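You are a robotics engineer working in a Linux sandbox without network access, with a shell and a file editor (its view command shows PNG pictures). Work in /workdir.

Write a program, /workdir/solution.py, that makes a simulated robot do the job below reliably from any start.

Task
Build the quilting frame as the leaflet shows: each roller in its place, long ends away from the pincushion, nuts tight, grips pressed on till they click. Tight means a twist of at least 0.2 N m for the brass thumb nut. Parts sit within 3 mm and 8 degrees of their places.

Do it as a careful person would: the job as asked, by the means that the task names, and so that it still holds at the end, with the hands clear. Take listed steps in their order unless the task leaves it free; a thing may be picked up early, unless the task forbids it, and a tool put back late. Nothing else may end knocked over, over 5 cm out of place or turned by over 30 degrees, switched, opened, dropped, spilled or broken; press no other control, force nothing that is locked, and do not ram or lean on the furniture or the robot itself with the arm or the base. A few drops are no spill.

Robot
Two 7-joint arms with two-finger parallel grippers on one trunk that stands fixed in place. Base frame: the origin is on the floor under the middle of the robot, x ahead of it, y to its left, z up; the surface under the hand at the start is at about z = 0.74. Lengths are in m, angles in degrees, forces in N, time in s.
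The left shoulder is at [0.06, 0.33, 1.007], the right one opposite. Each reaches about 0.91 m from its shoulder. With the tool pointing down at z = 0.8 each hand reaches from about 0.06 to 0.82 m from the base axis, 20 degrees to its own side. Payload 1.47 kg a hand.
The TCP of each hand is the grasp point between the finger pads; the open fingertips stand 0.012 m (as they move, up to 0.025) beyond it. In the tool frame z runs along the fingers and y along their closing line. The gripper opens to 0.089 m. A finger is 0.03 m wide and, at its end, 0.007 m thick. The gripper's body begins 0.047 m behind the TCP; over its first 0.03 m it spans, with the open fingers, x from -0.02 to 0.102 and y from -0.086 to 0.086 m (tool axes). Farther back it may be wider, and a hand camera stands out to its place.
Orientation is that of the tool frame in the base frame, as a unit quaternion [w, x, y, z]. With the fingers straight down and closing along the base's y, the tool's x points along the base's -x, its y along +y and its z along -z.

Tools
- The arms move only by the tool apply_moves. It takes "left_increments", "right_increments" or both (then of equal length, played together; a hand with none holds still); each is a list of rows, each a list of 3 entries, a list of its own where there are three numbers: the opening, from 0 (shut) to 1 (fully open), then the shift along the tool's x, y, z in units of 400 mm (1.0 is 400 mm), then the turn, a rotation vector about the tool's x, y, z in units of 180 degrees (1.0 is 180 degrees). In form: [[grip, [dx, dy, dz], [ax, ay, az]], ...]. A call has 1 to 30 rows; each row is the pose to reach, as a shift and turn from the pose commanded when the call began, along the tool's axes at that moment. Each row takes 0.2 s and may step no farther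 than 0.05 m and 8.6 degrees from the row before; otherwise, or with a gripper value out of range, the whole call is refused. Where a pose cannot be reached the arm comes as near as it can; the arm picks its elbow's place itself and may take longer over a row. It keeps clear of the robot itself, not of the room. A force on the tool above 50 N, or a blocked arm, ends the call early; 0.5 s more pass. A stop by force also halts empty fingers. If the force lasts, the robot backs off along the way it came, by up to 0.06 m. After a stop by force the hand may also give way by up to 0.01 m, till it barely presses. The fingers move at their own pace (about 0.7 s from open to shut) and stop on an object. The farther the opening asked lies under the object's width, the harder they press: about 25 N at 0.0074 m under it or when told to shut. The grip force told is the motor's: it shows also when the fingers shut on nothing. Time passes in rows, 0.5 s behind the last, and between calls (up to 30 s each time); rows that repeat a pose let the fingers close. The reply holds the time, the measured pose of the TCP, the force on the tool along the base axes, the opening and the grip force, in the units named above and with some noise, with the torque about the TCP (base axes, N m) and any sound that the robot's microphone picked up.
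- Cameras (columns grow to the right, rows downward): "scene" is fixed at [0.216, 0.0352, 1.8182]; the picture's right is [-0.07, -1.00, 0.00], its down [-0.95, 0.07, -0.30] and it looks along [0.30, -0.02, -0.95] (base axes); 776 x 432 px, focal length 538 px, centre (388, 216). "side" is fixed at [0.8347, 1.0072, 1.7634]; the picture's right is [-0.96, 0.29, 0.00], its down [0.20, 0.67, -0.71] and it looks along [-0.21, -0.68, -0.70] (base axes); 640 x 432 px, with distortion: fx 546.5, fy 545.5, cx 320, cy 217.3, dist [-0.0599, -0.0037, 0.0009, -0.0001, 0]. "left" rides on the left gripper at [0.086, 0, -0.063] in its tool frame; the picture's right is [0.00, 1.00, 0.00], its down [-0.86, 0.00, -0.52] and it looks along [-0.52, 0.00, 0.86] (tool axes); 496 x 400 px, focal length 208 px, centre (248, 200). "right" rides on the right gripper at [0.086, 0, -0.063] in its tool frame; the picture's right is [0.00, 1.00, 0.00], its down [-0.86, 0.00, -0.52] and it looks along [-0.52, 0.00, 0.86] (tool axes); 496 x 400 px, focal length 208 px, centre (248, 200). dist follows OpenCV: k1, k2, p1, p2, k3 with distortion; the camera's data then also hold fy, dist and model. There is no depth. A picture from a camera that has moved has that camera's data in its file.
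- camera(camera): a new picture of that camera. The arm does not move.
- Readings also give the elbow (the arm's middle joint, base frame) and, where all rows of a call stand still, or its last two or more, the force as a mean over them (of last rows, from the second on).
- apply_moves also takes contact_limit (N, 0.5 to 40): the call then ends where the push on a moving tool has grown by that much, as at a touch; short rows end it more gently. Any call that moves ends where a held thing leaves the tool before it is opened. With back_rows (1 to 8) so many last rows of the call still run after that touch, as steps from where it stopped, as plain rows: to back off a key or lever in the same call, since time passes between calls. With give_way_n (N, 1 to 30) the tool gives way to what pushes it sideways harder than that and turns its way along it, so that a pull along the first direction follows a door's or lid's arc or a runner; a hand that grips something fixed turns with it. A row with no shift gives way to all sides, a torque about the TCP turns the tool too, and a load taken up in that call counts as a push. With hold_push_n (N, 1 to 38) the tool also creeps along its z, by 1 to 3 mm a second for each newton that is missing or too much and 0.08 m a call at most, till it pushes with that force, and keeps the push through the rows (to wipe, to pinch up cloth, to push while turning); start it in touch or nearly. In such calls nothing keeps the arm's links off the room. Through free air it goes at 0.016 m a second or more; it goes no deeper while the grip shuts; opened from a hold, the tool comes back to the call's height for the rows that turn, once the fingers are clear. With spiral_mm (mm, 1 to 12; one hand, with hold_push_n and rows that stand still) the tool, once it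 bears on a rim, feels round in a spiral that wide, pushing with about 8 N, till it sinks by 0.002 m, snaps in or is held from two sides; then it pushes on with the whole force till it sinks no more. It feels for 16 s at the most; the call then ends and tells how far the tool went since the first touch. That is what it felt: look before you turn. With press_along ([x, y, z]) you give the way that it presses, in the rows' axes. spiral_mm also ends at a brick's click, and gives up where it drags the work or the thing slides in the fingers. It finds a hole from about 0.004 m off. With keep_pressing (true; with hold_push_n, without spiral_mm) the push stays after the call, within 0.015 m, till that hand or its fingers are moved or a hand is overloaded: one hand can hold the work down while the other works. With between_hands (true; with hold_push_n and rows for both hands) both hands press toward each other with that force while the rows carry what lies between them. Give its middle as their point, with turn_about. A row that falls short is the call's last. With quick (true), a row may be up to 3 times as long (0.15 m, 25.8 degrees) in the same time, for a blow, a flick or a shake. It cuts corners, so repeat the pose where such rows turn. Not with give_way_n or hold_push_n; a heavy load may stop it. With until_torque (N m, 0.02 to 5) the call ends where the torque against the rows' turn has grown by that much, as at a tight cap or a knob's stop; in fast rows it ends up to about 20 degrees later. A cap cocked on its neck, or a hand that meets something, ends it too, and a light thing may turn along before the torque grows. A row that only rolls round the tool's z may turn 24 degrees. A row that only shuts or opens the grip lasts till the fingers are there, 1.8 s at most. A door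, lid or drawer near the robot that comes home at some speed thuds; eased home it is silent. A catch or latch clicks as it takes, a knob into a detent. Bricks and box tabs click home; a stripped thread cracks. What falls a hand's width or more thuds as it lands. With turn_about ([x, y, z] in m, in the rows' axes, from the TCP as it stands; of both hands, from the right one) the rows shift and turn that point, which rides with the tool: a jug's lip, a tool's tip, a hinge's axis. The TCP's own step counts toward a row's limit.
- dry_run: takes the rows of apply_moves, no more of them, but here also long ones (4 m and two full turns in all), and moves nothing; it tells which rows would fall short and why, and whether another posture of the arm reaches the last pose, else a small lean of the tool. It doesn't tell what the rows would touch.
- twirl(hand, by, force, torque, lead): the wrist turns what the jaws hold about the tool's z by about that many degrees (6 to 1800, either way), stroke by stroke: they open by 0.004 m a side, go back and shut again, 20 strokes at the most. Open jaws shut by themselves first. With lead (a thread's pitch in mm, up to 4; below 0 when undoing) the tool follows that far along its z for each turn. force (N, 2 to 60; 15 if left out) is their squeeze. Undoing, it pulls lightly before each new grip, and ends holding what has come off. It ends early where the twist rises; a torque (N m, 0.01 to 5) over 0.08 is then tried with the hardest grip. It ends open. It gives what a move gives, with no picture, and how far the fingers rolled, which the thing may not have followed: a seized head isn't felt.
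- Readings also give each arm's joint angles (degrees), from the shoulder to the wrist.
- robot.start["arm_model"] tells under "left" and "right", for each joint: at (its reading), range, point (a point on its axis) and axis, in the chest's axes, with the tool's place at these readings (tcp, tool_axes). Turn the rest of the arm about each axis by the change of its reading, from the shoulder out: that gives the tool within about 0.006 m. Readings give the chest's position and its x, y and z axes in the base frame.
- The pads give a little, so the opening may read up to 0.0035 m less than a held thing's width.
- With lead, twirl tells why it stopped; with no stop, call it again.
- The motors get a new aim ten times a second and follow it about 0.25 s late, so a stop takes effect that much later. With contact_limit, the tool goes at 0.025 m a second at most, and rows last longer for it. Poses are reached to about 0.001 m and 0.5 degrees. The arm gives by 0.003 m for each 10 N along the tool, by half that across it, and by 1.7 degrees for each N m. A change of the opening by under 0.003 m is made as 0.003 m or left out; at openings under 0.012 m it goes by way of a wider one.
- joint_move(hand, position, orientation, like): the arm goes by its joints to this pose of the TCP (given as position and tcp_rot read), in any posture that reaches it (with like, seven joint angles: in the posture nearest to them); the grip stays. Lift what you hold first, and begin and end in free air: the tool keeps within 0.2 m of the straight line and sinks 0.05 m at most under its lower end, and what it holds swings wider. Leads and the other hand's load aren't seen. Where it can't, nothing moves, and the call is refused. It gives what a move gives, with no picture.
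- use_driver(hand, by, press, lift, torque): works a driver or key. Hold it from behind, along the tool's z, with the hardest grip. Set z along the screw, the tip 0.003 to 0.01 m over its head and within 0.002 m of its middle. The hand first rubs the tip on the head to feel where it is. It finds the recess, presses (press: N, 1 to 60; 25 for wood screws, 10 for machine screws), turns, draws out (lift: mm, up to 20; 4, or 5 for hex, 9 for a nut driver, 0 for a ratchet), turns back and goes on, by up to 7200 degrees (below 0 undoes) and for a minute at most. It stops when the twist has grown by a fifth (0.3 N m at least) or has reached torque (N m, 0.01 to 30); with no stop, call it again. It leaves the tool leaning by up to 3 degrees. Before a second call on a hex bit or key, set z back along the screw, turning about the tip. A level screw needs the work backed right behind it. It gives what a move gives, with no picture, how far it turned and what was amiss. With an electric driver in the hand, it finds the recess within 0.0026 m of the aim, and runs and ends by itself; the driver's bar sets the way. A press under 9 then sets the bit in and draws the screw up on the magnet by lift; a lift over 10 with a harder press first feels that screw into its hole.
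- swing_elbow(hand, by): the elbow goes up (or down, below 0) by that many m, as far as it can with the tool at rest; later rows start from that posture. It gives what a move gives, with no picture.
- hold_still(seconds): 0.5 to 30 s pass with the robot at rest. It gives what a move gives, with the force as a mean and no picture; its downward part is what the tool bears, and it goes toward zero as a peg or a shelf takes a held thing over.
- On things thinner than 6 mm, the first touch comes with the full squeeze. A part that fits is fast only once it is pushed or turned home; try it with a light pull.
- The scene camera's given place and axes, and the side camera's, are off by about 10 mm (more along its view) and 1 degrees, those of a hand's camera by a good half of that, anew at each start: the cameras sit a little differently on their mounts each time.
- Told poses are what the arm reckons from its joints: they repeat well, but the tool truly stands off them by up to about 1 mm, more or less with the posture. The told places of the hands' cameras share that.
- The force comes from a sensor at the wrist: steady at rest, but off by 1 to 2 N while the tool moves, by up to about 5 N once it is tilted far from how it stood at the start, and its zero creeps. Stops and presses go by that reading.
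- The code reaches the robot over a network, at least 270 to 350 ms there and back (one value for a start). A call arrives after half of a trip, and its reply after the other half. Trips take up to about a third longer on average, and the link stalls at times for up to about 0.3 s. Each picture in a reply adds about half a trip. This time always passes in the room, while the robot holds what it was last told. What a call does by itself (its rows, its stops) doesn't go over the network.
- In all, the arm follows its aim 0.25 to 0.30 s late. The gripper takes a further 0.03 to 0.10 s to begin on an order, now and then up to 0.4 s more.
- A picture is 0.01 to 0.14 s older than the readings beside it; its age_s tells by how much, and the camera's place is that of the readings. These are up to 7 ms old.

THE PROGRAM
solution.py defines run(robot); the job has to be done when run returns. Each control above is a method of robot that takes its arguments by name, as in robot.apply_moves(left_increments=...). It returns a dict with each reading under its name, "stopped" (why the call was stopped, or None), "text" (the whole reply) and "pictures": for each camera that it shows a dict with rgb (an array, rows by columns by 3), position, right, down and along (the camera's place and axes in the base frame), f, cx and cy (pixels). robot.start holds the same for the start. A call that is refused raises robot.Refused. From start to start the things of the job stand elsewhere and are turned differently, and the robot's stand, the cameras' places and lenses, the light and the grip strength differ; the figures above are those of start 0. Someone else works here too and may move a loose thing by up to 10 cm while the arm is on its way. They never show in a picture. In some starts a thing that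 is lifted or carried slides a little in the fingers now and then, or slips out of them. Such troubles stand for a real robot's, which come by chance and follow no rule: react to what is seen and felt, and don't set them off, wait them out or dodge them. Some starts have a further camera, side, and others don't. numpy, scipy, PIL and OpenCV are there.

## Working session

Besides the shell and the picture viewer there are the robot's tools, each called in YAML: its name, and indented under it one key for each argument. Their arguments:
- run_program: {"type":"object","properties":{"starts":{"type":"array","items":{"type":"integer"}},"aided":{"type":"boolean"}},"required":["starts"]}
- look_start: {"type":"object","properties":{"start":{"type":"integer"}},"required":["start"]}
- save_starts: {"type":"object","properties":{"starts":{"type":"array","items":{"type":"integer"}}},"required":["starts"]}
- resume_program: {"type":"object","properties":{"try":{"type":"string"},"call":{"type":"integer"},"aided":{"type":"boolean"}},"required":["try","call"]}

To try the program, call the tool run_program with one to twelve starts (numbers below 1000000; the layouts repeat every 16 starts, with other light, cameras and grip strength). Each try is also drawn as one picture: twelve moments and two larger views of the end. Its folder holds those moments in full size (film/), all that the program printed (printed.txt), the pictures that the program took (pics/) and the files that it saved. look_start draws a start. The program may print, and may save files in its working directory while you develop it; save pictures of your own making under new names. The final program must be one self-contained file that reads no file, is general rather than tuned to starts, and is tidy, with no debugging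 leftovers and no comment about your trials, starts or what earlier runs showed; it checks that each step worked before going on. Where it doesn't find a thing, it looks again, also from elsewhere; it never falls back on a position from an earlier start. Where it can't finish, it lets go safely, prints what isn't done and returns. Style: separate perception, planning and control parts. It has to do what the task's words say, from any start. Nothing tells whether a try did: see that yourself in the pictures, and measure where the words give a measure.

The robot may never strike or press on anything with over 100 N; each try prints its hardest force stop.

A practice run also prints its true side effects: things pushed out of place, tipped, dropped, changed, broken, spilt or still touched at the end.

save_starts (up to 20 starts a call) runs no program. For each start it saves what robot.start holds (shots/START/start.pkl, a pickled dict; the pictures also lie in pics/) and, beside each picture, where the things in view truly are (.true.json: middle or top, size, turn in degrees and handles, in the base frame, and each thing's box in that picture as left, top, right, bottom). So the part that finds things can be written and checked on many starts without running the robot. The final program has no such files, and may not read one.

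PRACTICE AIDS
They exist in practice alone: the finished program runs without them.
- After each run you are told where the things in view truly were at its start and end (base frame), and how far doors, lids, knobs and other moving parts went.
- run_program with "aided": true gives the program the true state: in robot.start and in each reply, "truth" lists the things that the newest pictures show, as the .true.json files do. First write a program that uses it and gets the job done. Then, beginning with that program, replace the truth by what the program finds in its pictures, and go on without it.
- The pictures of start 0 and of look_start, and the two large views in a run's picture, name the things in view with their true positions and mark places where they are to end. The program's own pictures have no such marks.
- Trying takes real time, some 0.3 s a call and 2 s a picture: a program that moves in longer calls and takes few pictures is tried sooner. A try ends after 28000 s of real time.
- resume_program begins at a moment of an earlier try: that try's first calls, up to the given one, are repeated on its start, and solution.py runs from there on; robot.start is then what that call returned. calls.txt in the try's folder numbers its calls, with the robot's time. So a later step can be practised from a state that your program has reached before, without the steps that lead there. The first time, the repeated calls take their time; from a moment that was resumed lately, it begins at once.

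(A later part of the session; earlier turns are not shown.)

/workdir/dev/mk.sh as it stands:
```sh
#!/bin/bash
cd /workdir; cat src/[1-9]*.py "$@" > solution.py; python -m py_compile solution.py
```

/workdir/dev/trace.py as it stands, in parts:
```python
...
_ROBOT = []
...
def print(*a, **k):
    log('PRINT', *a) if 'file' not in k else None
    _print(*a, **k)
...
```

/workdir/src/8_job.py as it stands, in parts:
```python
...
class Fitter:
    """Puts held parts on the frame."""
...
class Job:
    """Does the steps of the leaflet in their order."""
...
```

View /workdir/pics/t.png

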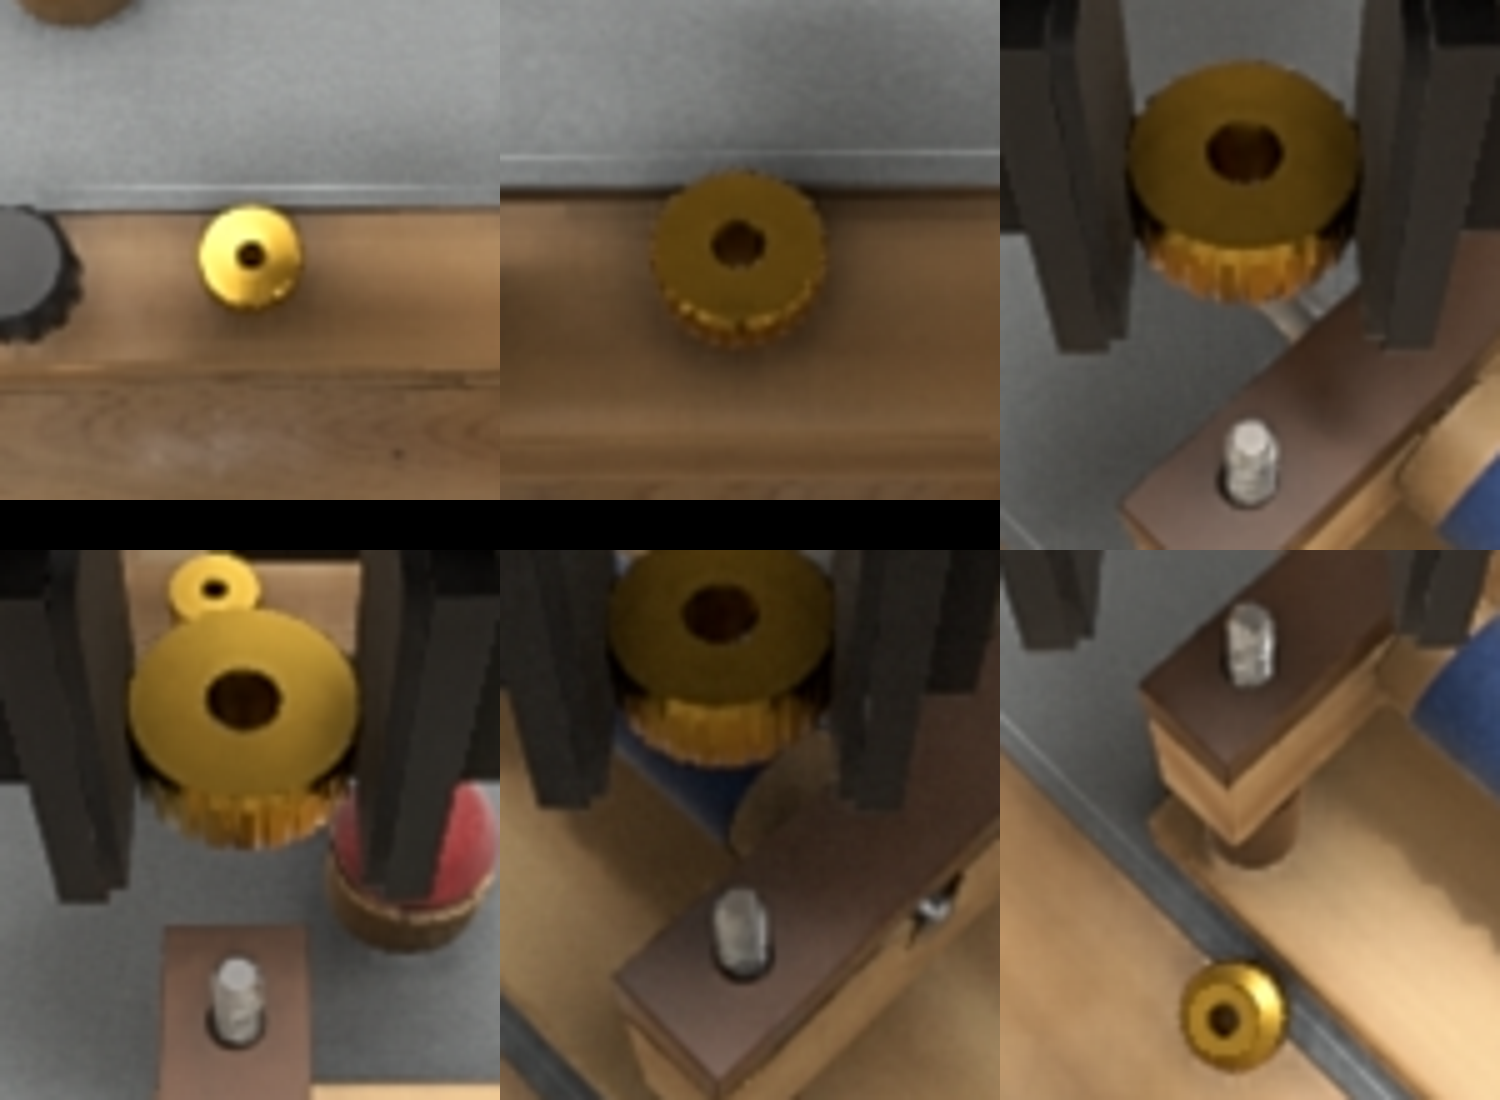

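```bash
cd /workdir; cat dev/mkd.sh dev/proxy.py dev/trace.py; ls dev/resume.txt 2>/dev/null
```

```text
#!/bin/bash
/workdir/dev/mk.sh /workdir/dev/proxy.py /workdir/dev/trace.py /workdir/dev/drill.py


# ---------------------------------------------------------------- dev only
import pickle as _pk, time as _tm, os as _os
np.set_printoptions(precision=4, suppress=True, linewidth=170)
_LOG = []
def log(*a):
    if not _LOG: _LOG.append(open('log.txt', 'w'))
    print(*a, file=_LOG[0], flush=True)
class Proxy:
    def __init__(s, r):
        s.r = r; s.start = r.start; s.Refused = r.Refused; s.n = 0; s.t = 0; s.truth = r.start.get('truth'); s.verbose = True; s.openings = {k: r.start.get(k + '_opening') for k in ('left', 'right')}
    def __getattr__(s, name):
        f = getattr(s.r, name)
        def call(**k):
            s.n += 1
            try: d = f(**k)
            except s.Refused as e:
                log(f'  #{s.n} {name} REFUSED {e}', np.round(k.get('like', [])).tolist(), np.round(k.get('position', []), 3).tolist()); raise
            if name == 'camera':
                P = d['pictures'][k['camera']]
                _pk.dump(dict({a: (np.asarray(b) if a == 'rgb' else b) for a, b in dict(P).items()}, truth=d.get('truth'), opening=s.openings.get(k['camera'])), open(f'p{s.n:04d}_{k["camera"]}.pkl', 'wb'))
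                s.truth = d.get('truth')
                if s.verbose: log(f'  #{s.n} camera {k["camera"]}', *[l for l in d['text'].split('\n') if 'sound' in l or 'click' in l or 'thud' in l])
            elif name != 'dry_run':
                sides = [k['hand']] if 'hand' in k else [x for x in ('left', 'right') if x + '_increments' in k] or ['left', 'right']
                s.t = d['t']
                for x in ('left', 'right'): s.openings[x] = d[x + '_opening']
                extra = ' | '.join(l for l in d['text'].split('\n') if not l.startswith(('truth', ' ', '{', '[', 't:', 'left_', 'right_', 'chest', 'stopped', 'left joints allow', 'right joints allow')))[:400]
                opts = {a: (round(b, 3) if isinstance(b, float) else b) for a, b in k.items() if 'increments' not in a and a not in ('hand', 'position', 'orientation', 'like', 'press_along', 'turn_about')}
                for x in sides:
                    log(f'  #{s.n} t={d["t"]:.1f} {name[:5]} {x[0]} {len(k.get(x + "_increments", [])) or ""} {opts or ""} p={(np.array(d[x + "_position"]) * 1000).round(1).tolist()} o={d[x + "_opening"] * 1000:.1f} g={d[x + "_grasp_force"]} F={d[x + "_ft_force"]} T={d[x + "_torque"]}', 'STOP ' + str(d['stopped']) if d['stopped'] else '', extra, np.round(d[x + '_joint angles']).astype(int).tolist() if name == 'joint_move' else '')
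            return d
        return call


import traceback as _tb
_ROBOT = []
def _d(v): return f"h{heading(np.cross(v.tool[:3,1],-Z)):.0f} t{tilt_of(v.tool):.0f} c{v.cost:.1f} up{v.raised*1000:.1f}"
def _mm(p): return (np.asarray(p) * 1000).round(1).tolist()
def _truth(name, near):
    c = [t for t in (_ROBOT[0].truth or []) if name in t['name']]
    if not c: return ''
    t = min(c, key=lambda t: norm(np.array(t['centre']) - near))
    return f" TRUTH-mine {_mm(np.array(t['centre']) - near)} tilt {t.get('tilt')} yaw {t.get('yaw')}"
def _wrap(cls, name, after=None, before=None):
    f = getattr(cls, name) if cls else globals()[name]
    def g(*a, **k):
        if before: log(before(*a, **k))
        t0 = _tm.process_time()
        r = f(*a, **k)
        if after: log(after(r, *a, **k), f'cpu{_tm.process_time() - t0:.1f}' if _tm.process_time() - t0 > 1.5 else '')
        return r
    setattr(cls, name, g) if cls else globals().__setitem__(name, g)
def _part(p): return f"{p.kind.name}{_roll(p.kind) or ''} {_mm(p.middle())} tilt{angle_between(p.pose[:3,2],Z):.0f} s{p.score:.2f}"
_JOB = []
def _roll(k): return round(norm(turn_vector(k.fallen[1][:3, :3]))) if k.fallen else 0
def _save():
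    b = _JOB[0]; n = _ROBOT[0].n; arms = b.crew.arms
    _pk.dump(dict(mat=b.scene.mat, base=b.scene.base, rack=b.scene.rack, mounts={a.side: (a.mount.pose, a.mount.on_hand, a.mount.in_room) for a in arms}, homes={a.side: a.home for a in arms},
                  filled=[(i, j) for i, seats in enumerate(b.steps) for j, s in enumerate(seats) if s in b.scene.filled], tight=[b.steps[4].index(s) for s in b.tight],
                  loose=[(KINDS.index(p.kind.upright), p.pose, p.score, _roll(p.kind)) for p in b.scene.loose], arm_model=_ROBOT[0].start['arm_model']), open(f's{n:04d}.pkl', 'wb'))
    return f'STATE {n}'
_wrap(Job, 'build', before=lambda b: _JOB.append(b) or 'BUILD')
_wrap(Scout, 'survey', lambda r, b: f"SURVEY base {_mm(b.scene.base[:3,3])} {heading(b.scene.base[:3,0]):.1f} missing { {k.name: b.scene.missing(k) for k in KINDS if b.scene.missing(k)} } mounts {[(_mm(a.mount.pose[:3,3] - DESIGN_MOUNT[:3,3]), _mm(a.mount.on_hand), _mm(a.mount.in_room)) for a in b.crew.arms]}")
_wrap(None, 'plan_next', lambda r, *a: 'CHOOSE None' if r is None else f"CHOOSE {_part(r.part)} {'seat' + str(_mm(r.goal.seat.pose[:2,3])) if r.goal.seat else 'RELAY' if r.place else 'DRAG'} {r.arm.side} {_d(r.pick)} > {r.place and _d(r.place)}", lambda *a: _save())
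_wrap(Porter, 'take', lambda r, b, tr: f" TOOK {_part(tr.part)} place {_d(r)}")
_wrap(Fitter, 'aim', lambda r, b, arm, seat: f" AIM {_mm(r[:3,3])} base {_mm(b.scene.base[:2,3])} {heading(b.scene.base[:3,0]):.2f} seat-base {_mm(carry(r @ arm.held.pose, arm.held.kind.middle) - carry(b.scene.base @ seat.pose, arm.held.kind.middle))}")
_wrap(None, 'held_pose', lambda r, view, held: f" HELD shift {_mm(carry(r, held.kind.middle) - carry(held.pose, held.kind.middle))} turn {turn_vector(r[:3,:3] @ held.pose[:3,:3].T).round(1)}")
_wrap(Fitter, 'feel_in', lambda r, arm, tool, *a: f" FELT offset(tool) {_mm(tool[:3,:3].T @ (r[:3,3] - tool[:3,3]))} n={_ROBOT[0].n}")
Fitter.feel_in = staticmethod(Fitter.feel_in)
_wrap(Scene, 'height_over_seat', lambda r, sc, view, seat: f" HEIGHT {seat.kind.name} {None if r is None else round(r * 1000, 1)}" + _truth(seat.kind.name.split()[-1], carry(sc.base @ seat.pose, seat.kind.shape.middle())))
_wrap(None, 'locate_nut', lambda r, views, guess, hs: f" NUT {_mm(r)} {'(not seen)' if r is guess else ''}" + _truth('nut', r + 0.0075 * Z))
_wrap(None, 'plan_strokes', lambda r, *a: f"STROKES {r and (r.arm.side, r.tilt, int(r.first), int(r.last))}", lambda *a: _save())
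_wrap(NutRunner, 'stroke', lambda r, b: f"  STROKE {r[0]} {r[1]:.0f} nut {_mm(b.nut)}")
_wrap(NutRunner, 'run', lambda r, b: f" TIGHT" + _truth('nut', b.nut + 0.0075 * Z))
_wrap(Examination, 'best', lambda r, e, yaw, known=None: f"  EXAM {e.kind.name} at {_mm(e.point)} -> {r and _part(r)}" + (_truth(e.kind.name.split()[-1], r.middle()) if r else ''))
_wrap(None, 'long_end_evidence', lambda r, views, pose: f"  ENDS {r:.2f} h{heading(pose[:3,0]):.0f} z{pose[2,3]:.3f}")
_wrap(Porter, 'hand_over', before=lambda b, arm, g: f"HANDOVER {arm.side} {_mm(g.tool[:3,3])} c{g.cost:.1f}")
_wrap(Porter, 'put_away', before=lambda b, arm: f"PUT AWAY {arm.side} {arm.held.kind.name}")
_wrap(Crew, 'look_at', before=lambda b, point, *a, **k: f" LOOK {_mm(point)}")
_print = print
def print(*a, **k):
    log('PRINT', *a) if 'file' not in k else None
    _print(*a, **k)
_run = run
def run(robot):
    _ROBOT.append(Proxy(robot))
    try:
        if robot.start.get('t', 1) > 0.5: return _resume(_ROBOT[0])
        _run(_ROBOT[0])
    except Exception:
        log(_tb.format_exc()); _print(_tb.format_exc()[-600:])
    log('END cpu', _tm.process_time())
def _resume(robot):
    cfg = open('/workdir/dev/resume.txt').read().split()
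    S = _pk.load(open(cfg[0], 'rb')); robot.n = int(cfg[0][-8:-4])
    robot.start = dict(robot.start, arm_model=S['arm_model'])
    if 'left_position' not in robot.start: robot.start = dict(robot.hold_still(seconds=0.5), arm_model=S['arm_model'])
    robot.start = dict(robot.start, pictures={'left': {}, 'right': {}})
    def survey(scout):
        b = _JOB[0]; sc = b.scene; sc.mat, sc.base, sc.rack = S['mat'], S['base'], S['rack']
        sc.filled = [b.steps[i][j] for i, j in S['filled']]; sc.loose = [Part(fallen_over(KINDS[k], r), p, s) for k, p, s, r in S['loose']]
        b.tight = [b.steps[4][j] for j in S['tight']]
        for a in b.crew.arms: a.mount, a.home, a.asked_opening = Mount(*S['mounts'][a.side]) if isinstance(S['mounts'][a.side], tuple) else Mount(S['mounts'][a.side]), S['homes'][a.side], a.opening
    Scout.survey = survey
    exec(' '.join(cfg[1:]), globals())
    _run(robot)
    log('END cpu', _tm.process_time())
```

```bash
cd /workdir; cat > dev/stop.py <<'E'

_fit0 = Fitter.fit
def _fit(self, arm, seat, place):
    if _ROBOT[0].n > 345: raise RuntimeError('dev stop')
    try: return _fit0(self, arm, seat, place)
    finally:
        if _ROBOT[0].n > 338: raise RuntimeError('dev stop')
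Fitter.fit = _fit
Job.withdraw = lambda self: None
E
dev/mk.sh /workdir/dev/proxy.py /workdir/dev/trace.py /workdir/dev/stop.py
```

```text
(no output)
```

run_program:
  starts: [249]
  aided: true

```text
start 249: the program ran to its end; ended at 678 s after 345 calls; force stops 0; side effects: none; picture: runs/037_start249/film.png
truly, at the start (base frame, m): quilting frame base middle [0.657, 0.088, 0.807], turned -90.0 degrees; round leg middle [0.443, 0.184, 0.766], turned 105.0 degrees; round leg middle [0.511, 0.143, 0.766], turned -70.0 degrees; round leg middle [0.576, -0.187, 0.766], turned 39.0 degrees; round leg middle [0.515, 0.038, 0.766], turned -102.0 degrees; notched cheek middle [0.647, -0.147, 0.763], turned -90.0 degrees; top bar middle [0.647, -0.253, 0.752], turned -90.0 degrees; notched cheek middle [0.509, -0.186, 0.763], turned 175.0 degrees; top bar middle [0.604, -0.33, 0.752], turned 74.0 degrees; cloth roller middle [0.617, 0.379, 0.767], turned 90.0 degrees; cloth roller middle [0.617, 0.319, 0.767], turned 90.0 degrees; cloth roller middle [0.617, 0.439, 0.767], turned 90.0 degrees; pincushion middle [0.504, -0.012, 0.765], turned 17.0 degrees; brass thumb nut middle [0.424, 0.296, 0.748], turned 16.0 degrees; brass thumb nut middle [0.417, -0.06, 0.747], turned -1.0 degrees; brass thumb nut middle [0.462, 0.113, 0.753], turned 90.0 degrees
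truly, at the end (base frame, m): quilting frame base middle [0.657, 0.088, 0.807], turned -90.0 degrees; round leg middle [0.579, 0.168, 0.786], turned 98.0 degrees; round leg middle [0.735, 0.168, 0.786], turned 179.0 degrees; round leg middle [0.579, -0.052, 0.786], turned -34.0 degrees; round leg middle [0.735, -0.052, 0.786], turned 111.0 degrees; notched cheek middle [0.658, 0.169, 0.823], turned -90.0 degrees; top bar middle [0.658, 0.168, 0.846], turned -90.0 degrees; notched cheek middle [0.657, -0.052, 0.823], turned 90.0 degrees; top bar middle [0.657, -0.052, 0.846], turned 90.0 degrees; cloth roller middle [0.611, 0.051, 0.833], turned 0.0 degrees; cloth roller middle [0.658, 0.051, 0.833], turned 0.0 degrees; cloth roller middle [0.704, 0.051, 0.833], turned 0.0 degrees; pincushion middle [0.504, -0.012, 0.765], turned 17.0 degrees; brass thumb nut middle [0.424, 0.296, 0.748], turned 16.0 degrees; brass thumb nut middle [0.579, -0.052, 0.865], turned 178.0 degrees; brass thumb nut middle [0.735, 0.168, 0.865], turned 74.0 degrees
.partial(self.move_a_part, seats), lambda: not self.open_seats(seats), 16 + 3 * len(seats)):
           ~~~~~~~~~~~~^^^^^^^^^^^^^^^^^^^^^^^^^^^^^^^^^^^^^^^^^^^^^^^^^^^^^^^^^^^^^^^^^^^^^^^^^^^^^^^^^^^^^^^^^^^^^^^^^^^^^
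  File "solution.py", line 2585, in persist
    action()
    ~~~~~~^^
  File "solution.py", line 2625, in move_a_part
    self.fitter.fit(arm, goal.seat, place)
    ~~~~~~~~~~~~~~~^^^^^^^^^^^^^^^^^^^^^^^
  File "solution.py", line 2781, in _fit
    if _ROBOT[0].n > 338: raise RuntimeError('dev stop')
                          ^^^^^^^^^^^^^^^^^^^^^^^^^^^^^^
RuntimeError: dev stop
```

```bash
cd /workdir; L=runs/037_start249/log.txt; grep -v '^  #' $L | grep -E "CHOOSE|FELT|HEIGHT|PRINT|AIM|HELD" | tail -42 | cut -c1-200; grep -n "CHOOSE nut" $L | tail -3
```

```text
 HEIGHT blue roller -2.5 TRUTH-mine [1.3, -1.1, 0.0] tilt 90 yaw 0.0 
CHOOSE white roller [610.3, 319.2, 766.8] tilt0 s0.90 seat[30.0, 0.0] left h0 t0 c0.5 up0.0 > h-90 t0 c7.4 up0.0 
 HELD shift [-0.3, 0.1, 0.5] turn [0.  0.1 0. ] 
 AIM [657.6, 58.9, 850.3] base [657.3, 89.3] -90.03 seat-base [0.3, 0.0, -0.1] 
 HELD shift [-0.0, 0.0, 0.1] turn [ 0.  -0.1  0. ] 
 AIM [658.1, 58.9, 850.4] base [657.2, 89.2] -90.04 seat-base [0.8, 0.1, -0.0] 
 FELT offset(tool) [0.0, 0.0, 0.0] n=192 
 HEIGHT white roller -0.9 TRUTH-mine [0.6, -1.2, 0.0] tilt 90 yaw 0.0 
CHOOSE green roller [610.3, 379.1, 766.8] tilt0 s0.79 seat[30.0, -46.0] left h-0 t-0 c0.5 up0.0 > h-90 t0 c2.2 up0.0 
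 HELD shift [-0.1, 0.1, 0.8] turn [-0.  -0.  -0.1] 
 AIM [611.0, 58.9, 850.6] base [657.6, 89.2] -90.07 seat-base [-0.5, -0.1, -0.0] 
 HELD shift [-0.0, 0.0, 0.3] turn [ 0.  -0.2  0. ] 
 AIM [610.7, 58.9, 850.9] base [657.5, 89.1] -90.03 seat-base [-0.9, 0.0, -0.1] 
 FELT offset(tool) [0.0, 0.0, 0.0] n=216 
 HEIGHT green roller -1.8 TRUTH-mine [-0.5, -1.0, 0.0] tilt 90 yaw 0.0 
CHOOSE bar [645.8, -252.3, 752.0] tilt0 s0.94 seat[-80.0, 0.0] right h-0 t30 c2.4 up1.2 > h-0 t30 c2.0 up5.5 
 HELD shift [-0.2, 0.0, -0.1] turn [ 0.  -0.4 -0. ] 
 AIM [654.7, 168.2, 871.1] base [657.3, 88.2] -90.35 seat-base [-0.6, -0.0, -0.0] 
 FELT offset(tool) [0.0, 0.0, 0.0] n=239 
 HEIGHT bar -1.1 TRUTH-mine [0.0, 0.0, 0.0] tilt 0 yaw -90.0 
CHOOSE bar [602.2, -327.6, 757.1] tilt7 s0.87 RELAY right h-16 t-0 c0.5 up0.0 > h90 t3 c0.6 up0.0 
 HELD shift [-2.0, -0.1, -0.4] turn [ 0.   2.  -0.1] 
CHOOSE bar [505.4, -142.1, 752.3] tilt0 s0.00 seat[140.0, 0.0] right h90 t-0 c1.1 up0.0 > h-0 t-0 c0.7 up3.4 
 HELD shift [0.2, -0.0, 0.2] turn [ 0.  -0.3  0.1] 
 AIM [657.1, -51.9, 867.2] base [657.9, 87.6] -90.12 seat-base [-0.3, 0.7, -0.0] 
 FELT offset(tool) [-1.2, -0.0, 0.0] n=276 
 HEIGHT bar -3.4 TRUTH-mine [-0.6, -0.2, 0.0] tilt 0 yaw 90.0 
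CHOOSE nut [462.2, 113.9, 753.3] tilt0 s0.81 seat[-80.0, 78.2] left h-60 t10 c0.9 up0.0 > h-75 t10 c0.6 up0.0 
 HELD shift [-0.5, 0.0, -0.0] turn [0. 0. 0.] 
 AIM [735.7, 166.6, 879.2] base [657.7, 88.8] -89.95 seat-base [-0.4, -1.6, -0.0] 
 FELT offset(tool) [-1.2, 0.0, -0.2] n=298 
 HEIGHT nut 3.8 TRUTH-mine [-0.6, -0.8, 5.5] tilt 0 yaw 74.0 
CHOOSE nut [417.8, 65.5, 747.1] tilt0 s0.84 seat[140.0, 78.2] right h180 t10 c1.0 up0.0 > h45 t10 c0.9 up0.0 
 HELD shift [-0.3, 0.0, -0.0] turn [0. 0. 0.] 
 AIM [735.5, -50.3, 879.2] base [658.1, 88.6] -90.27 seat-base [-0.5, 1.0, -0.0] 
 FELT offset(tool) [0.0, 0.0, 0.0] n=319 
 HEIGHT nut 3.6 TRUTH-mine [-0.3, 219.7, 5.5] tilt 0 yaw 74.0 
CHOOSE nut [416.8, -60.8, 747.4] tilt0 s0.82 seat[140.0, -78.2] left h180 t10 c1.4 up0.0 > h-0 t10 c0.4 up0.0 
 HELD shift [-0.0, -0.0, 0.0] turn [-0.  0. -0.] 
 AIM [580.7, -51.1, 879.2] base [657.8, 88.9] -90.01 seat-base [0.9, -0.1, -0.0] 
 FELT offset(tool) [-1.2, 0.0, -0.2] n=341 
 HEIGHT nut 5.9 TRUTH-mine [-0.7, -1.0, 5.5] tilt 0 yaw 178.0 
418:CHOOSE nut [462.2, 113.9, 753.3] tilt0 s0.81 seat[-80.0, 78.2] left h-60 t10 c0.9 up0.0 > h-75 t10 c0.6 up0.0 
448:CHOOSE nut [417.8, 65.5, 747.1] tilt0 s0.84 seat[140.0, 78.2] right h180 t10 c1.0 up0.0 > h45 t10 c0.9 up0.0 
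477:CHOOSE nut [416.8, -60.8, 747.4] tilt0 s0.82 seat[140.0, -78.2] left h180 t10 c1.4 up0.0 > h-0 t10 c0.4 up0.0 
```

```bash
cd /workdir; L=runs/037_start249/log.txt; sed -n 430,510p $L | cut -c1-260; sed -n 285,345p runs/036_start249/calls.txt | awk '{printf "%s:%.1f:%s ", $1, $2-p, substr($4,1,3); p=$2}'
```

```text
  #291 t=569.8 apply l 9  p=[492.5, 113.2, 921.1] o=25.9 g=28.3 F=[-0.1, -0.2, -0.6] T=[0.04, 0.01, 0.0]   
 TOOK nut [461.7, 113.4, 753.1] tilt0 s0.81 place h-75 t10 c0.6 up0.0 cpu1.6
  #292 t=572.3 joint l   p=[736.5, 167.6, 922.2] o=25.9 g=28.2 F=[0.0, -0.1, -0.1] T=[0.02, 0.01, 0.0]   [9, 47, 3, 58, 7, 71, -66]
  #293 t=575.0 apply l 9 {'contact_limit': 4} p=[730.6, 188.7, 904.1] o=25.9 g=27.3 F=[0.1, -0.3, -0.1] T=[0.06, 0.03, 0.0]   
  #294 camera left
 HELD shift [-0.5, 0.0, -0.0] turn [0. 0. 0.] 
 AIM [735.7, 166.6, 879.2] base [657.7, 88.8] -89.95 seat-base [-0.4, -1.6, -0.0] 
  #295 t=577.3 apply l 3  p=[735.4, 166.5, 903.5] o=25.9 g=27.9 F=[0.1, -0.1, -0.1] T=[0.04, 0.03, 0.0]   
  #296 t=578.4 apply l 1 {'contact_limit': 3} p=[735.5, 166.3, 899.7] o=25.9 g=28.1 F=[0.0, -0.1, -0.1] T=[0.04, 0.01, 0.0]   
  #297 t=581.0 apply l 10 {'contact_limit': 2.5} p=[735.7, 167.2, 893.0] o=25.9 g=28.0 F=[-0.3, 0.7, 0.2] T=[0.05, 0.04, 0.0] STOP stopped in row 9 (left hand): the force on the tool changed by as much as was asked; the commanded pose now lies on the row's lin
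  #298 t=583.5 apply l 8 {'contact_limit': 2.5} p=[735.2, 167.3, 888.1] o=25.9 g=28.3 F=[0.1, -0.2, -0.1] T=[0.05, 0.03, 0.0]   
 FELT offset(tool) [-1.2, 0.0, -0.2] n=298 
  #299 t=584.6 apply l 1 {'contact_limit': 4} p=[735.2, 167.6, 885.9] o=25.9 g=28.1 F=[0.0, 0.3, -0.2] T=[0.03, 0.01, 0.0]   
  #300 t=586.1 apply l 2  p=[735.4, 167.4, 886.5] o=31.7 g=0.1 F=[0.0, -0.3, 0.3] T=[0.06, 0.02, 0.0]   
  #301 t=588.2 apply l 6  p=[735.1, 167.2, 916.5] o=31.7 g=0.1 F=[0.1, -0.2, 0.2] T=[0.05, 0.02, 0.0]   
  #302 camera left
 HEIGHT nut 3.8 TRUTH-mine [-0.6, -0.8, 5.5] tilt 0 yaw 74.0 
STATE 302
CHOOSE nut [417.8, 65.5, 747.1] tilt0 s0.84 seat[140.0, 78.2] right h180 t10 c1.0 up0.0 > h45 t10 c0.9 up0.0 
  #303 t=591.6 apply l 2  p=[735.1, 167.4, 918.8] o=31.7 g=0.0 F=[0.1, -0.2, 0.2] T=[0.05, 0.03, -0.01]   
  #304 t=593.6 apply l 2  p=[735.0, 167.4, 918.5] o=89.0 g=0.1 F=[0.1, -0.3, 0.1] T=[0.06, 0.03, -0.01]   
  #305 t=596.7 joint l   p=[329.7, 420.3, 1080.1] o=89.0 g=0.1 F=[0.2, -0.5, 0.3] T=[0.06, 0.04, 0.0]   [1, -48, -14, 139, -9, 79, -9]
  #306 t=600.5 joint r   p=[417.6, 66.2, 922.0] o=89.0 g=0.1 F=[0.3, 0.1, 0.0] T=[-0.01, 0.03, 0.0]   [30, 21, 18, 98, 1, 70, -134]
  #307 camera right
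  #308 t=603.4 apply r 7  p=[417.6, 65.3, 811.7] o=89.0 g=0.1 F=[0.0, 0.1, 0.1] T=[-0.02, 0.0, 0.0]   
  #309 camera right
  EXAM nut at [417.8, 65.5, 747.1] -> nut [417.2, 65.9, 747.3] tilt0 s0.80 TRUTH-mine [-0.2, -125.9, -0.3] tilt 0 yaw -1.0 
  #310 t=606.4 apply r 3  p=[417.1, 65.6, 811.7] o=41.3 g=0.1 F=[0.4, 0.1, 0.0] T=[-0.01, 0.04, 0.0]   
  #311 t=609.3 apply r 10 {'contact_limit': 4} p=[416.6, 64.9, 766.9] o=41.3 g=0.1 F=[0.3, 0.1, 0.2] T=[-0.01, 0.02, 0.0]   
  #312 t=611.0 apply r 2  p=[416.6, 65.0, 767.3] o=25.6 g=28.3 F=[0.3, 0.0, 0.4] T=[-0.01, 0.03, 0.0]   
  #313 t=614.3 apply r 12  p=[492.7, 65.2, 922.4] o=25.6 g=27.9 F=[0.4, -0.2, -0.7] T=[0.02, 0.05, -0.01]   
 TOOK nut [417.2, 65.9, 747.3] tilt0 s0.84 place h45 t10 c0.9 up0.0 
  #314 t=617.8 joint r   p=[736.4, -51.3, 922.3] o=25.6 g=27.2 F=[-0.1, 0.1, 0.0] T=[-0.03, -0.02, 0.0]   [20, 54, 3, 47, 2, 71, -24]
  #315 t=620.5 apply r 9 {'contact_limit': 4} p=[721.1, -66.1, 903.1] o=25.6 g=27.1 F=[-0.2, 0.2, -0.1] T=[-0.03, -0.03, -0.01]   
  #316 camera right
 HELD shift [-0.3, 0.0, -0.0] turn [0. 0. 0.] 
 AIM [735.5, -50.3, 879.2] base [658.1, 88.6] -90.27 seat-base [-0.5, 1.0, -0.0] 
  #317 t=622.8 apply r 3  p=[735.1, -50.9, 903.6] o=25.6 g=27.8 F=[-0.3, 0.1, 0.1] T=[-0.03, -0.04, -0.01]   
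  #318 t=623.9 apply r 1 {'contact_limit': 3} p=[735.1, -51.1, 900.6] o=25.6 g=27.5 F=[-0.3, 0.2, 0.0] T=[-0.04, -0.04, -0.02]   
  #319 t=626.8 apply r 10 {'contact_limit': 2.5} p=[735.1, -51.0, 886.7] o=25.6 g=28.0 F=[-0.3, 0.2, -0.1] T=[-0.05, -0.04, 0.0]   
 FELT offset(tool) [0.0, 0.0, 0.0] n=319 
  #320 t=627.9 apply r 1 {'contact_limit': 4} p=[735.4, -50.8, 886.2] o=25.6 g=28.4 F=[0.0, 0.0, 0.0] T=[-0.02, -0.01, 0.0]   
  #321 t=629.4 apply r 2  p=[735.5, -50.7, 886.5] o=31.7 g=0.0 F=[-0.1, 0.1, 0.4] T=[-0.04, -0.02, 0.0]   
  #322 t=631.5 apply r 6  p=[735.3, -51.2, 916.5] o=31.7 g=0.1 F=[-0.1, 0.2, 0.2] T=[-0.04, -0.02, 0.0]   
  #323 camera right
 HEIGHT nut 3.6 TRUTH-mine [-0.3, 219.7, 5.5] tilt 0 yaw 74.0 
STATE 323
CHOOSE nut [416.8, -60.8, 747.4] tilt0 s0.82 seat[140.0, -78.2] left h180 t10 c1.4 up0.0 > h-0 t10 c0.4 up0.0 
  #324 t=634.7 apply r 2  p=[735.3, -51.2, 918.6] o=31.7 g=0.1 F=[-0.2, 0.0, 0.1] T=[0.0, -0.04, 0.0]   
  #325 t=636.4 apply r 2  p=[735.3, -51.2, 918.5] o=89.0 g=0.0 F=[-0.2, 0.1, 0.1] T=[-0.01, -0.03, -0.01]   
  #326 t=639.6 joint r   p=[329.8, -340.1, 1080.5] o=89.0 g=0.1 F=[-0.4, 0.4, 0.4] T=[-0.06, -0.05, -0.01]   [7, -50, -6, 140, -5, 80, 3]
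  #327 t=643.3 joint l   p=[416.9, -61.3, 922.5] o=89.0 g=0.1 F=[0.0, -0.3, -0.1] T=[0.05, 0.01, 0.0]   [28, 20, 20, 99, 1, 69, -134]
  #328 camera left
  #329 t=646.2 apply l 7  p=[416.2, -60.3, 812.2] o=89.0 g=0.0 F=[-0.1, -0.5, 0.1] T=[0.07, -0.02, -0.01]   
  #330 camera left
  EXAM nut at [416.8, -60.8, 747.4] -> nut [416.7, -59.1, 747.3] tilt0 s0.81 TRUTH-mine [0.3, -0.9, -0.3] tilt 0 yaw -1.0 
  #331 t=649.2 apply l 3  p=[416.4, -58.9, 812.4] o=41.9 g=0.1 F=[0.0, -0.4, 0.1] T=[0.07, 0.0, -0.01]   
  #332 t=652.1 apply l 10 {'contact_limit': 4} p=[416.1, -58.4, 767.0] o=41.9 g=0.1 F=[0.0, -0.4, 0.1] T=[0.06, 0.01, 0.0]   
  #333 t=653.6 apply l 2  p=[416.3, -58.7, 767.3] o=25.9 g=28.2 F=[0.1, -0.7, 0.4] T=[0.07, 0.01, -0.01]   
  #334 t=657.0 apply l 12  p=[492.1, -59.4, 922.0] o=25.9 g=28.4 F=[0.0, -0.4, -0.8] T=[0.07, 0.01, -0.01]   
 TOOK nut [416.7, -59.1, 747.3] tilt0 s0.82 place h-0 t10 c0.4 up0.0 
  #335 t=661.6 joint l   p=[579.1, -51.3, 922.6] o=25.9 g=27.7 F=[-0.2, -0.5, -0.3] T=[0.07, -0.02, 0.01]   [37, 30, 2, 86, -9, 56, 42]
  #336 t=664.3 apply l 9 {'contact_limit': 4} p=[557.5, -50.2, 903.3] o=25.9 g=28.1 F=[-0.1, -0.6, -0.3] T=[0.09, -0.01, 0.01]   
  #337 camera left
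 HELD shift [-0.0, -0.0, 0.0] turn [-0.  0. -0.] 
 AIM [580.7, -51.1, 879.2] base [657.8, 88.9] -90.01 seat-base [0.9, -0.1, -0.0] 
  #338 t=666.5 apply l 3  p=[580.7, -51.2, 903.2] o=25.9 g=27.9 F=[-0.2, -0.4, -0.3] T=[0.05, -0.02, 0.01]   
  #339 t=667.6 apply l 1 {'contact_limit': 3} p=[580.8, -51.4, 900.0] o=25.9 g=28.2 F=[-0.1, -0.3, -0.3] T=[0.05, -0.01, 0.01]   
  #340 t=670.0 apply l 10 {'contact_limit': 2.5} p=[580.3, -51.2, 892.9] o=25.9 g=28.5 F=[-0.1, -0.4, -0.2] T=[0.06, 0.0, 0.02] STOP stopped in row 8 (left hand): the force on the tool changed by as much as was asked; the commanded pose now lies on the row's l
  #341 t=672.5 apply l 8 {'contact_limit': 2.5} p=[579.2, -51.0, 888.6] o=25.9 g=27.7 F=[0.1, -0.4, -0.1] T=[0.09, -0.01, 0.02]   
 FELT offset(tool) [-1.2, 0.0, -0.2] n=341 
  #342 t=673.7 apply l 1 {'contact_limit': 4} p=[579.2, -51.2, 886.6] o=25.9 g=27.8 F=[0.3, -0.4, -0.2] T=[0.08, 0.04, 0.02]   
  #343 t=675.2 apply l 2  p=[579.1, -51.4, 887.0] o=32.0 g=0.1 F=[0.0, -0.5, 0.1] T=[0.08, 0.0, 0.01]   
  #344 t=677.3 apply l 6  p=[579.5, -51.4, 917.4] o=32.0 g=0.0 F=[-0.1, -0.5, 0.1] T=[0.07, 0.0, 0.01]   
  #345 camera left
 HEIGHT nut 5.9 TRUTH-mine [-0.7, -1.0, 5.5] tilt 0 yaw 178.0 
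Traceback (most recent call last):
  File "solution.py", line 2756, in run
    _run(_ROBOT[0])
    ~~~~^^^^^^^^^^^
  File "solution.py", line 2660, in run
285:554.0:app 286:1.5:app 287:2.8:app 288:2.8:joi 289:2.7:app 290:0.3:cam 291:1.9:app 292:1.1:app 293:2.9:app 294:1.2:app 295:1.5:app 296:2.1:app 297:0.3:cam 298:3.2:app 299:1.9:app 300:3.0:joi 301:3.8:joi 302:0.4:cam 303:2.6:app 304:0.3:cam 305:3.0:app 306:2.9:app 307:1.7:app 308:3.3:app 309:4.6:joi 310:2.6:app 311:0.4:cam 312:1.9:app 313:1.3:app 314:2.6:app 315:2.0:app 316:2.8:app 317:1.1:app 318:1.5:app 319:2.1:app 320:0.4:cam 321:3.3:app 322:1.7:app 323:4.7:joi 324:0.4:cam 325:2.6:app 326:0.4:cam 327:2.9:app 328:2.9:app 329:1.5:app 330:3.4:app 331:3.6:joi 332:2.6:app 333:0.4:cam 334:2.0:app 335:1.1:app 336:3.1:app 337:1.5:app 338:1.2:app 339:1.9:app 340:2.1:app 341:0.4:cam 342:2.2:app 343:2.6:joi 344:0.4:cam 345:4.2:joi 
```

```bash
cd /workdir; cat > solution.py <<'E'
import numpy as np, pickle
def show(tag, d):
    print(tag, {k: d.get(k) for k in ('t', 'right_position', 'right_tcp_rot', 'right_ft_force', 'right_torque', 'right_opening', 'right_grasp_force', 'stopped')})
def pic(robot, tag):
    d = robot.camera(camera='right')
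    pickle.dump(dict(d['pictures']['right']), open(tag + '.pkl', 'wb'))
    print(tag, [(t['name'], t['centre'], t.get('tilt')) for t in d.get('truth', []) if 'nut' in t['name'] or 'bar' in t['name']])
def run(robot):
    show('start', robot.start)
    pic(robot, 'a')
    o = (robot.start['right_opening'] + 0.006) / 0.0888
    show('open', robot.apply_moves(right_increments=[[o, [0, 0, 0], [0, 0, 0]]] * 2))
    pic(robot, 'b')
E
```

```text
(no output)
```

resume_program:
  try: "036_start249"
  call: 338
  aided: true

```text
start 249: the program ran to its end; ended at 667 s after 3 calls; force stops 0; side effects: none; picture: runs/038_start249/film.png
truly, at the start (base frame, m): quilting frame base middle [0.657, 0.088, 0.807], turned -90.0 degrees; round leg middle [0.443, 0.184, 0.766], turned 105.0 degrees; round leg middle [0.511, 0.143, 0.766], turned -70.0 degrees; round leg middle [0.576, -0.187, 0.766], turned 39.0 degrees; round leg middle [0.515, 0.038, 0.766], turned -102.0 degrees; notched cheek middle [0.647, -0.147, 0.763], turned -90.0 degrees; top bar middle [0.647, -0.253, 0.752], turned -90.0 degrees; notched cheek middle [0.509, -0.186, 0.763], turned 175.0 degrees; top bar middle [0.604, -0.33, 0.752], turned 74.0 degrees; cloth roller middle [0.617, 0.379, 0.767], turned 90.0 degrees; cloth roller middle [0.617, 0.319, 0.767], turned 90.0 degrees; cloth roller middle [0.617, 0.439, 0.767], turned 90.0 degrees; pincushion middle [0.504, -0.012, 0.765], turned 17.0 degrees; brass thumb nut middle [0.424, 0.296, 0.748], turned 16.0 degrees; brass thumb nut middle [0.417, -0.06, 0.747], turned -1.0 degrees; brass thumb nut middle [0.462, 0.113, 0.753], turned 90.0 degrees
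truly, at the end (base frame, m): quilting frame base middle [0.657, 0.088, 0.807], turned -90.0 degrees; round leg middle [0.579, 0.168, 0.786], turned 129.0 degrees; round leg middle [0.735, 0.168, 0.786], turned 151.0 degrees; round leg middle [0.735, -0.052, 0.786], turned 86.0 degrees; round leg middle [0.579, -0.052, 0.786], turned -154.0 degrees; notched cheek middle [0.658, 0.168, 0.823], turned -90.0 degrees; top bar middle [0.658, 0.168, 0.849], turned -90.0 degrees; notched cheek middle [0.657, -0.052, 0.823], turned 90.0 degrees; top bar middle [0.657, -0.053, 0.846], turned 90.0 degrees; cloth roller middle [0.611, 0.05, 0.833], turned 0.0 degrees; cloth roller middle [0.658, 0.052, 0.833], turned 0.0 degrees; cloth roller middle [0.704, 0.05, 0.833], turned 0.0 degrees; pincushion middle [0.504, -0.012, 0.765], turned 17.0 degrees; brass thumb nut middle [0.424, 0.296, 0.748], turned 16.0 degrees; brass thumb nut middle [0.779, -0.043, 0.753], turned -82.0 degrees; brass thumb nut middle [0.735, 0.168, 0.865], turned 180.0 degrees
start {'t': 663.8, 'right_position': [0.7369, -0.05, 0.8943], 'right_tcp_rot': [-0.033, 0.92, 0.381, 0.082], 'right_ft_force': [-1.6, -0.6, 4.9], 'right_torque': [-0.05, 0.05, 0.0], 'right_opening': 0.0259, 'right_grasp_force': 28.0, 'stopped': None}
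a [('top bar', [0.658, 0.168, 0.849], 6), ('top bar', [0.657, -0.053, 0.846], 0), ('brass thumb nut', [0.424, 0.296, 0.748], 4), ('brass thumb nut', [0.737, -0.05, 0.875], 1), ('brass thumb nut', [0.735, 0.168, 0.865], 0)]
open {'t': 666.2, 'right_position': [0.7369, -0.05, 0.8942], 'right_tcp_rot': [-0.033, 0.92, 0.381, 0.08], 'right_ft_force': [0.0, 0.1, 0.2], 'right_torque': [-0.03, 0.0, 0.0], 'right_opening': 0.0317, 'right_grasp_force': 0.1, 'stopped': None}
b [('top bar', [0.658, 0.168, 0.849], 6), ('top bar', [0.657, -0.053, 0.846], 0), ('brass thumb nut', [0.424, 0.296, 0.748], 4), ('brass thumb nut', [0.779, -0.041, 0.753], 90), ('brass thumb nut', [0.735, 0.168, 0.865], 0)]
```

```bash
cd /workdir; cp bak/solution_036.py solution.py; cat runs/036_start249/pics/379_right.json; echo; cat dev/heldset.py | head -50; cat dev/ht2.py | head -60; ls -la dev/heldset.pkl; cat dev/pl.py
```

```text
{"position": [0.7714, -0.0153, 0.9803], "right": [0.7068, -0.7074, 0.0013], "down": [-0.6602, -0.6591, 0.3602], "along": [-0.254, -0.2555, -0.9329], "f": 207.9, "cx": 248.0, "cy": 200.0, "age_s": 0.022}
exec(open('/workdir/dev/lib.py').read())
import re,os
out=[]
for f in sorted(sum([glob.glob(f'/workdir/runs/{r}_*/log.txt') for r in sys.argv[1:]],[])):
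    run=os.path.dirname(f); st=sorted(glob.glob(run+'/s0*.pkl'))
    if not st: continue
    mounts=load(st[0])['mounts']; lines=open(f).read().split('\n'); cam=None; cur=None
    for i,l in enumerate(lines):
        m=re.match(r'  #(\d+) camera (\w+)',l)
        if m: cam=(int(m.group(1)),m.group(2))
        m=re.match(r' TOOK (\D+?)(\d*) (\[.*?\]) tilt(\d+)',l)
        if m:
            name=m.group(1); kind=[k for k in KINDS if k.name==name][0]; cur=None
            if m.group(2): continue
            P=load(f'{run}/p{cam[0]:04d}_{cam[1]}.pkl'); v=View(P,mounts[cam[1]],P['opening'])
            pos=[np.array(eval(re.search(r'p=(\[.*?\])',lines[i-k]).group(1)))/1000 for k in (2,3)]
            mine=np.array(eval(m.group(3)))/1000
            c=[t for t in P['truth'] or [] if name.split()[-1] in t['name'] and norm(np.array(t['centre'])-mine)<0.02]
            cur=dict(kind=KINDS.index(kind),name=name,pick=make_pose(pos[0],v.tool[:3,:3]),before=pos[1],mine=mine,truth0=c[0] if c else None,tilt0=int(m.group(4)),k=0)
        if l.startswith(' HELD') and cur:
            P=load(f'{run}/p{cam[0]:04d}_{cam[1]}.pkl'); v=View(P,mounts[cam[1]],P['opening'])
            c=[t for t in P['truth'] or [] if cur['name'].split()[-1] in t['name'] and norm(np.array(t['centre'])-v.tool[:3,3])<0.07]
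            c.sort(key=lambda t:norm(np.array(t['centre'])-carry(v.tool,(0,0,0.02))))
            out.append(dict(cur,run=run,n=cam[0],side=cam[1],mount=mounts[cam[1]],tool=v.tool,truth=c[0] if c else None,shift=np.array(eval(re.search(r'shift (\[.*?\])',l).group(1)))))
            cur['k']+=1
pickle.dump(out,open('/workdir/dev/heldset.pkl','wb'))
import collections
D=collections.defaultdict(list)
for o in out:
    if o['truth'] and o['truth0'] and o['k']==0:
        a=carry(inverse(o['pick']),o['truth0']['centre']); b=carry(inverse(o['tool']),o['truth']['centre'])
        D[o['name'].split()[-1]].append(((b-a)*1000,o))
for k,v in D.items():
    d=np.array([x[0] for x in v]); print(k,len(v),'median slide',np.median(d,0),'mad',np.median(abs(d-np.median(d,0)),0),'median fitted shift',np.median([x[1]['shift'] for x in v],0))
    for x,o in v:
        if norm(x[[0,2]]-np.median(d,0)[[0,2]])>2.2: print('    ',o['run'][-12:],o['n'],x.round(1),'fit',o['shift'],'tilt',o['truth0']['tilt'],o['truth']['tilt'],'tool t',round(tilt_of(o['pick'])),round(tilt_of(o['tool'])))
exec(open('/workdir/dev/heldtest.py').read().rsplit("if __name__",1)[0])
def hp(view, held):
    kind, pose, axes = held.kind, view.tool @ held.pose, view.tool[:3, :3]
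    bite = carry(view.tool, (tip_length(kind.width) - kind.depth) * Z)
    spread = np.array([0.0015, 0.0004, 0.0004, 0.3, 1.5, 0.3] if kind.long else SP)
    tips = (0, -5, 5, -11, 11) if kind.long else (0,)
    best, merit = None, -1
    for slide, tip in itertools.product((0, 0.003, 0.006, 0.010, 0.014), tips):
        for down in (-Z, axes[:, 2])[:1 + (slide > 0 and axes[2, 2] > -0.85)]:
            start = shifted(turned(pose, turn(axes[:, 1], tip), bite), slide * down)
            fit = fit_shape([view], kind.shape, start, spread, (3, 2, 1.5, 1.5), axes)
            m = fit.support - H * bool(slide or tip)
            if m > merit: best, merit = (fit.pose if kind.long else between(start, fit.pose, SH)), m
    return inverse(view.tool) @ best
SP=[0.0004,0.0003,0.0001,0.1,0.1,0.1]; H=0.1; SH=0.5
print('NOMINAL'); test(lambda v,h:h.pose,['leg','nut','pincushion'],2.5)
print('NEW'); test(hp,['leg','nut','grip','pincushion','bar','cheek'],2.5)
-rw-r--r-- 1 agent agent 300771 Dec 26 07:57 dev/heldset.pkl
exec(open('/workdir/dev/plan.py').read().rsplit("if __name__",1)[0])
def restore(path,s):
    S=load(path); r=FakeRobot(s%16); r.start=dict(r.start,arm_model=S['arm_model']); b=Job(r); b.arms=b.crew.arms
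    sc=b.scene; sc.mat,sc.base,sc.rack=S['mat'],S['base'],S['rack']
    sc.filled=[b.steps[i][j] for i,j in S['filled']]; sc.loose=[Part(fallen_over(KINDS[k],(r+[0])[0]),p,x) for k,p,x,*r in S['loose']]
    for a in b.arms: a.mount,a.home=Mount(*S['mounts'][a.side]) if isinstance(S['mounts'][a.side],tuple) else Mount(S['mounts'][a.side]),S['homes'][a.side]; a.joints=a.home
    return b
def pic(run,n,b):
    f=glob.glob(f'{run}/p{n:04d}_*.pkl')[0]; side=f[:-4].split('_')[-1]; P=load(f)
    return View(P,[a for a in b.arms if a.side==side][0].mount,P['opening'],side)
```

```bash
cd /workdir; cat dev/heldtest.py; cat dev/lib.py; ls runs | sed 's/_start.*//' | uniq -c | tr '\n' ' '
```

```text
exec(open('/workdir/dev/lib.py').read())
import collections
S=[o for o in load('/workdir/dev/heldset.pkl') if o['k']==0 and (o['tilt0']<30)]
def sample(o):
    kind=KINDS[o['kind']]; P=load(f"{o['run']}/p{o['n']:04d}_{o['side']}.pkl"); v=View(P,o['mount'],P['opening'])
    tool=o['pick'].copy(); x=unit(np.cross(tool[:3,1],Z)); best=None
    for s in ((1,-1) if kind in ROLLERS else (1,)):
        R=np.c_[s*x,np.cross(Z,s*x),Z]
        if kind.long and o['tilt0']: 
            R=max((R@turn(Y,a*o['tilt0']) for a in (1,-1)),key=lambda R:0 if 0 else fit_shape([v],kind.shape,v.tool@inverse(tool)@make_pose(o['mine']-R@kind.middle,R),np.array([0.0015,0.0004,0.0004,0.3,1.5,0.3]),(3,2),v.tool[:3,:3]).support)
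        hold=inverse(tool)@make_pose(o['mine']-R@kind.middle,R); hold[1,3]=0
        sup=fit_shape([v],kind.shape,v.tool@hold,np.array([0.0015,0.0004,0.0004,0.3,1.5,0.3]),(3,2),v.tool[:3,:3]).support if kind in ROLLERS else 0
        if best is None or sup>best[0]: best=(sup,hold)
    return kind,v,best[1]
def test(fn,names=None,show=2.2):
    D=collections.defaultdict(list)
    for o in S:
        nm=o['name'].split()[-1]
        if names and nm not in names: continue
        kind,v,hold=sample(o); t0=time.time(); r=fn(v,Part(kind,hold)); dt=time.time()-t0
        mid=kind.shape.middle(); sh=(carry(r,mid)-carry(hold,mid))*1000
        err=(carry(r,mid)-carry(inverse(v.tool),o['truth']['centre']))*1000 if o['truth'] else sh
        if nm=='pincushion' and o['truth']: err=err+ (carry(r,0.019*Z)-carry(r,mid))*1000
        tip=turn_vector(r[:3,:3]@hold[:3,:3].T)[1]
        D[nm].append((err,sh,tip,o,dt,angle_between((v.tool@r)[:3,2],Z)))
    for k,v in D.items():
        d=np.array([x[0] for x in v]); m=np.median(d,0); print(k,len(v),'median err',m.round(1),'mad',np.median(abs(d-m),0).round(1),'tip std',np.std([x[2] for x in v]).round(1),'s',np.mean([x[4] for x in v]).round(2))
        for err,sh,tip,o,_,tl in v:
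            if norm((err-m)[[0,2]])>show or abs(tip)>2.5 or norm(sh)>3: print('    ',o['run'][-9:],o['n'],'err',err.round(1),'shift',sh.round(1),'tip',round(tip,1),'tilt',round(tl),'truth',o['truth'] and o['truth']['tilt'])
if __name__=='__main__': test(held_pose)
import glob,pickle,sys,time
exec(''.join(open(f).read() for f in sorted(glob.glob('/workdir/src/[1-9]*.py'))))
np.set_printoptions(precision=3,suppress=True,linewidth=170)
def load(p): return pickle.load(open(p,'rb'))
def draw(view,items,sc=3,crop=None,col=(0,255,0)):
    im=cv2.resize(view.rgb.astype(np.uint8),None,fx=sc,fy=sc,interpolation=cv2.INTER_CUBIC); allp=[]
    for sh,pose in items:
        p,t=visible_edges(view,sh,pose); uv=(view.project(p)+0.5)*sc-0.5; allp.append(uv)
        for u in uv: cv2.circle(im,tuple(np.round(u*8).astype(int)),5,col,-1,cv2.LINE_AA,3)
    if crop:
        c=(view.project(carry(items[0][1],items[0][0].middle()))*sc).astype(int); im=cv2.copyMakeBorder(im,crop,crop,crop,crop,0); c=np.clip(c,0,[496*sc,400*sc])
        im=im[c[1]:c[1]+2*crop,c[0]:c[0]+2*crop]
    return im
def montage(ims,cols,out='/workdir/pics/t.png'):
    h=max(i.shape[0] for i in ims);w=max(i.shape[1] for i in ims); M=np.zeros((h*((len(ims)+cols-1)//cols),w*cols,3),np.uint8)
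    for k,i in enumerate(ims): M[k//cols*h:k//cols*h+i.shape[0],k%cols*w:k%cols*w+i.shape[1]]=i
    cv2.imwrite(out,M[...,::-1])
def mount_vec(m): return np.r_[(m[:3,3]-DESIGN_MOUNT[:3,3])*1000,turn_vector(DESIGN_MOUNT[:3,:3].T@m[:3,:3])]
      1 002       1 003       4 004       8 005       1 006       1 007       1 008       1 009       1 010       1 011       1 012       1 013       1 014       1 015       1 016       2 017       8 018       1 019      12 020      12 021      12 026       4 027      12 028       1 029       1 030      12 031       1 032       1 033       1 034      12 035      12 036       1 037       1 038 
```

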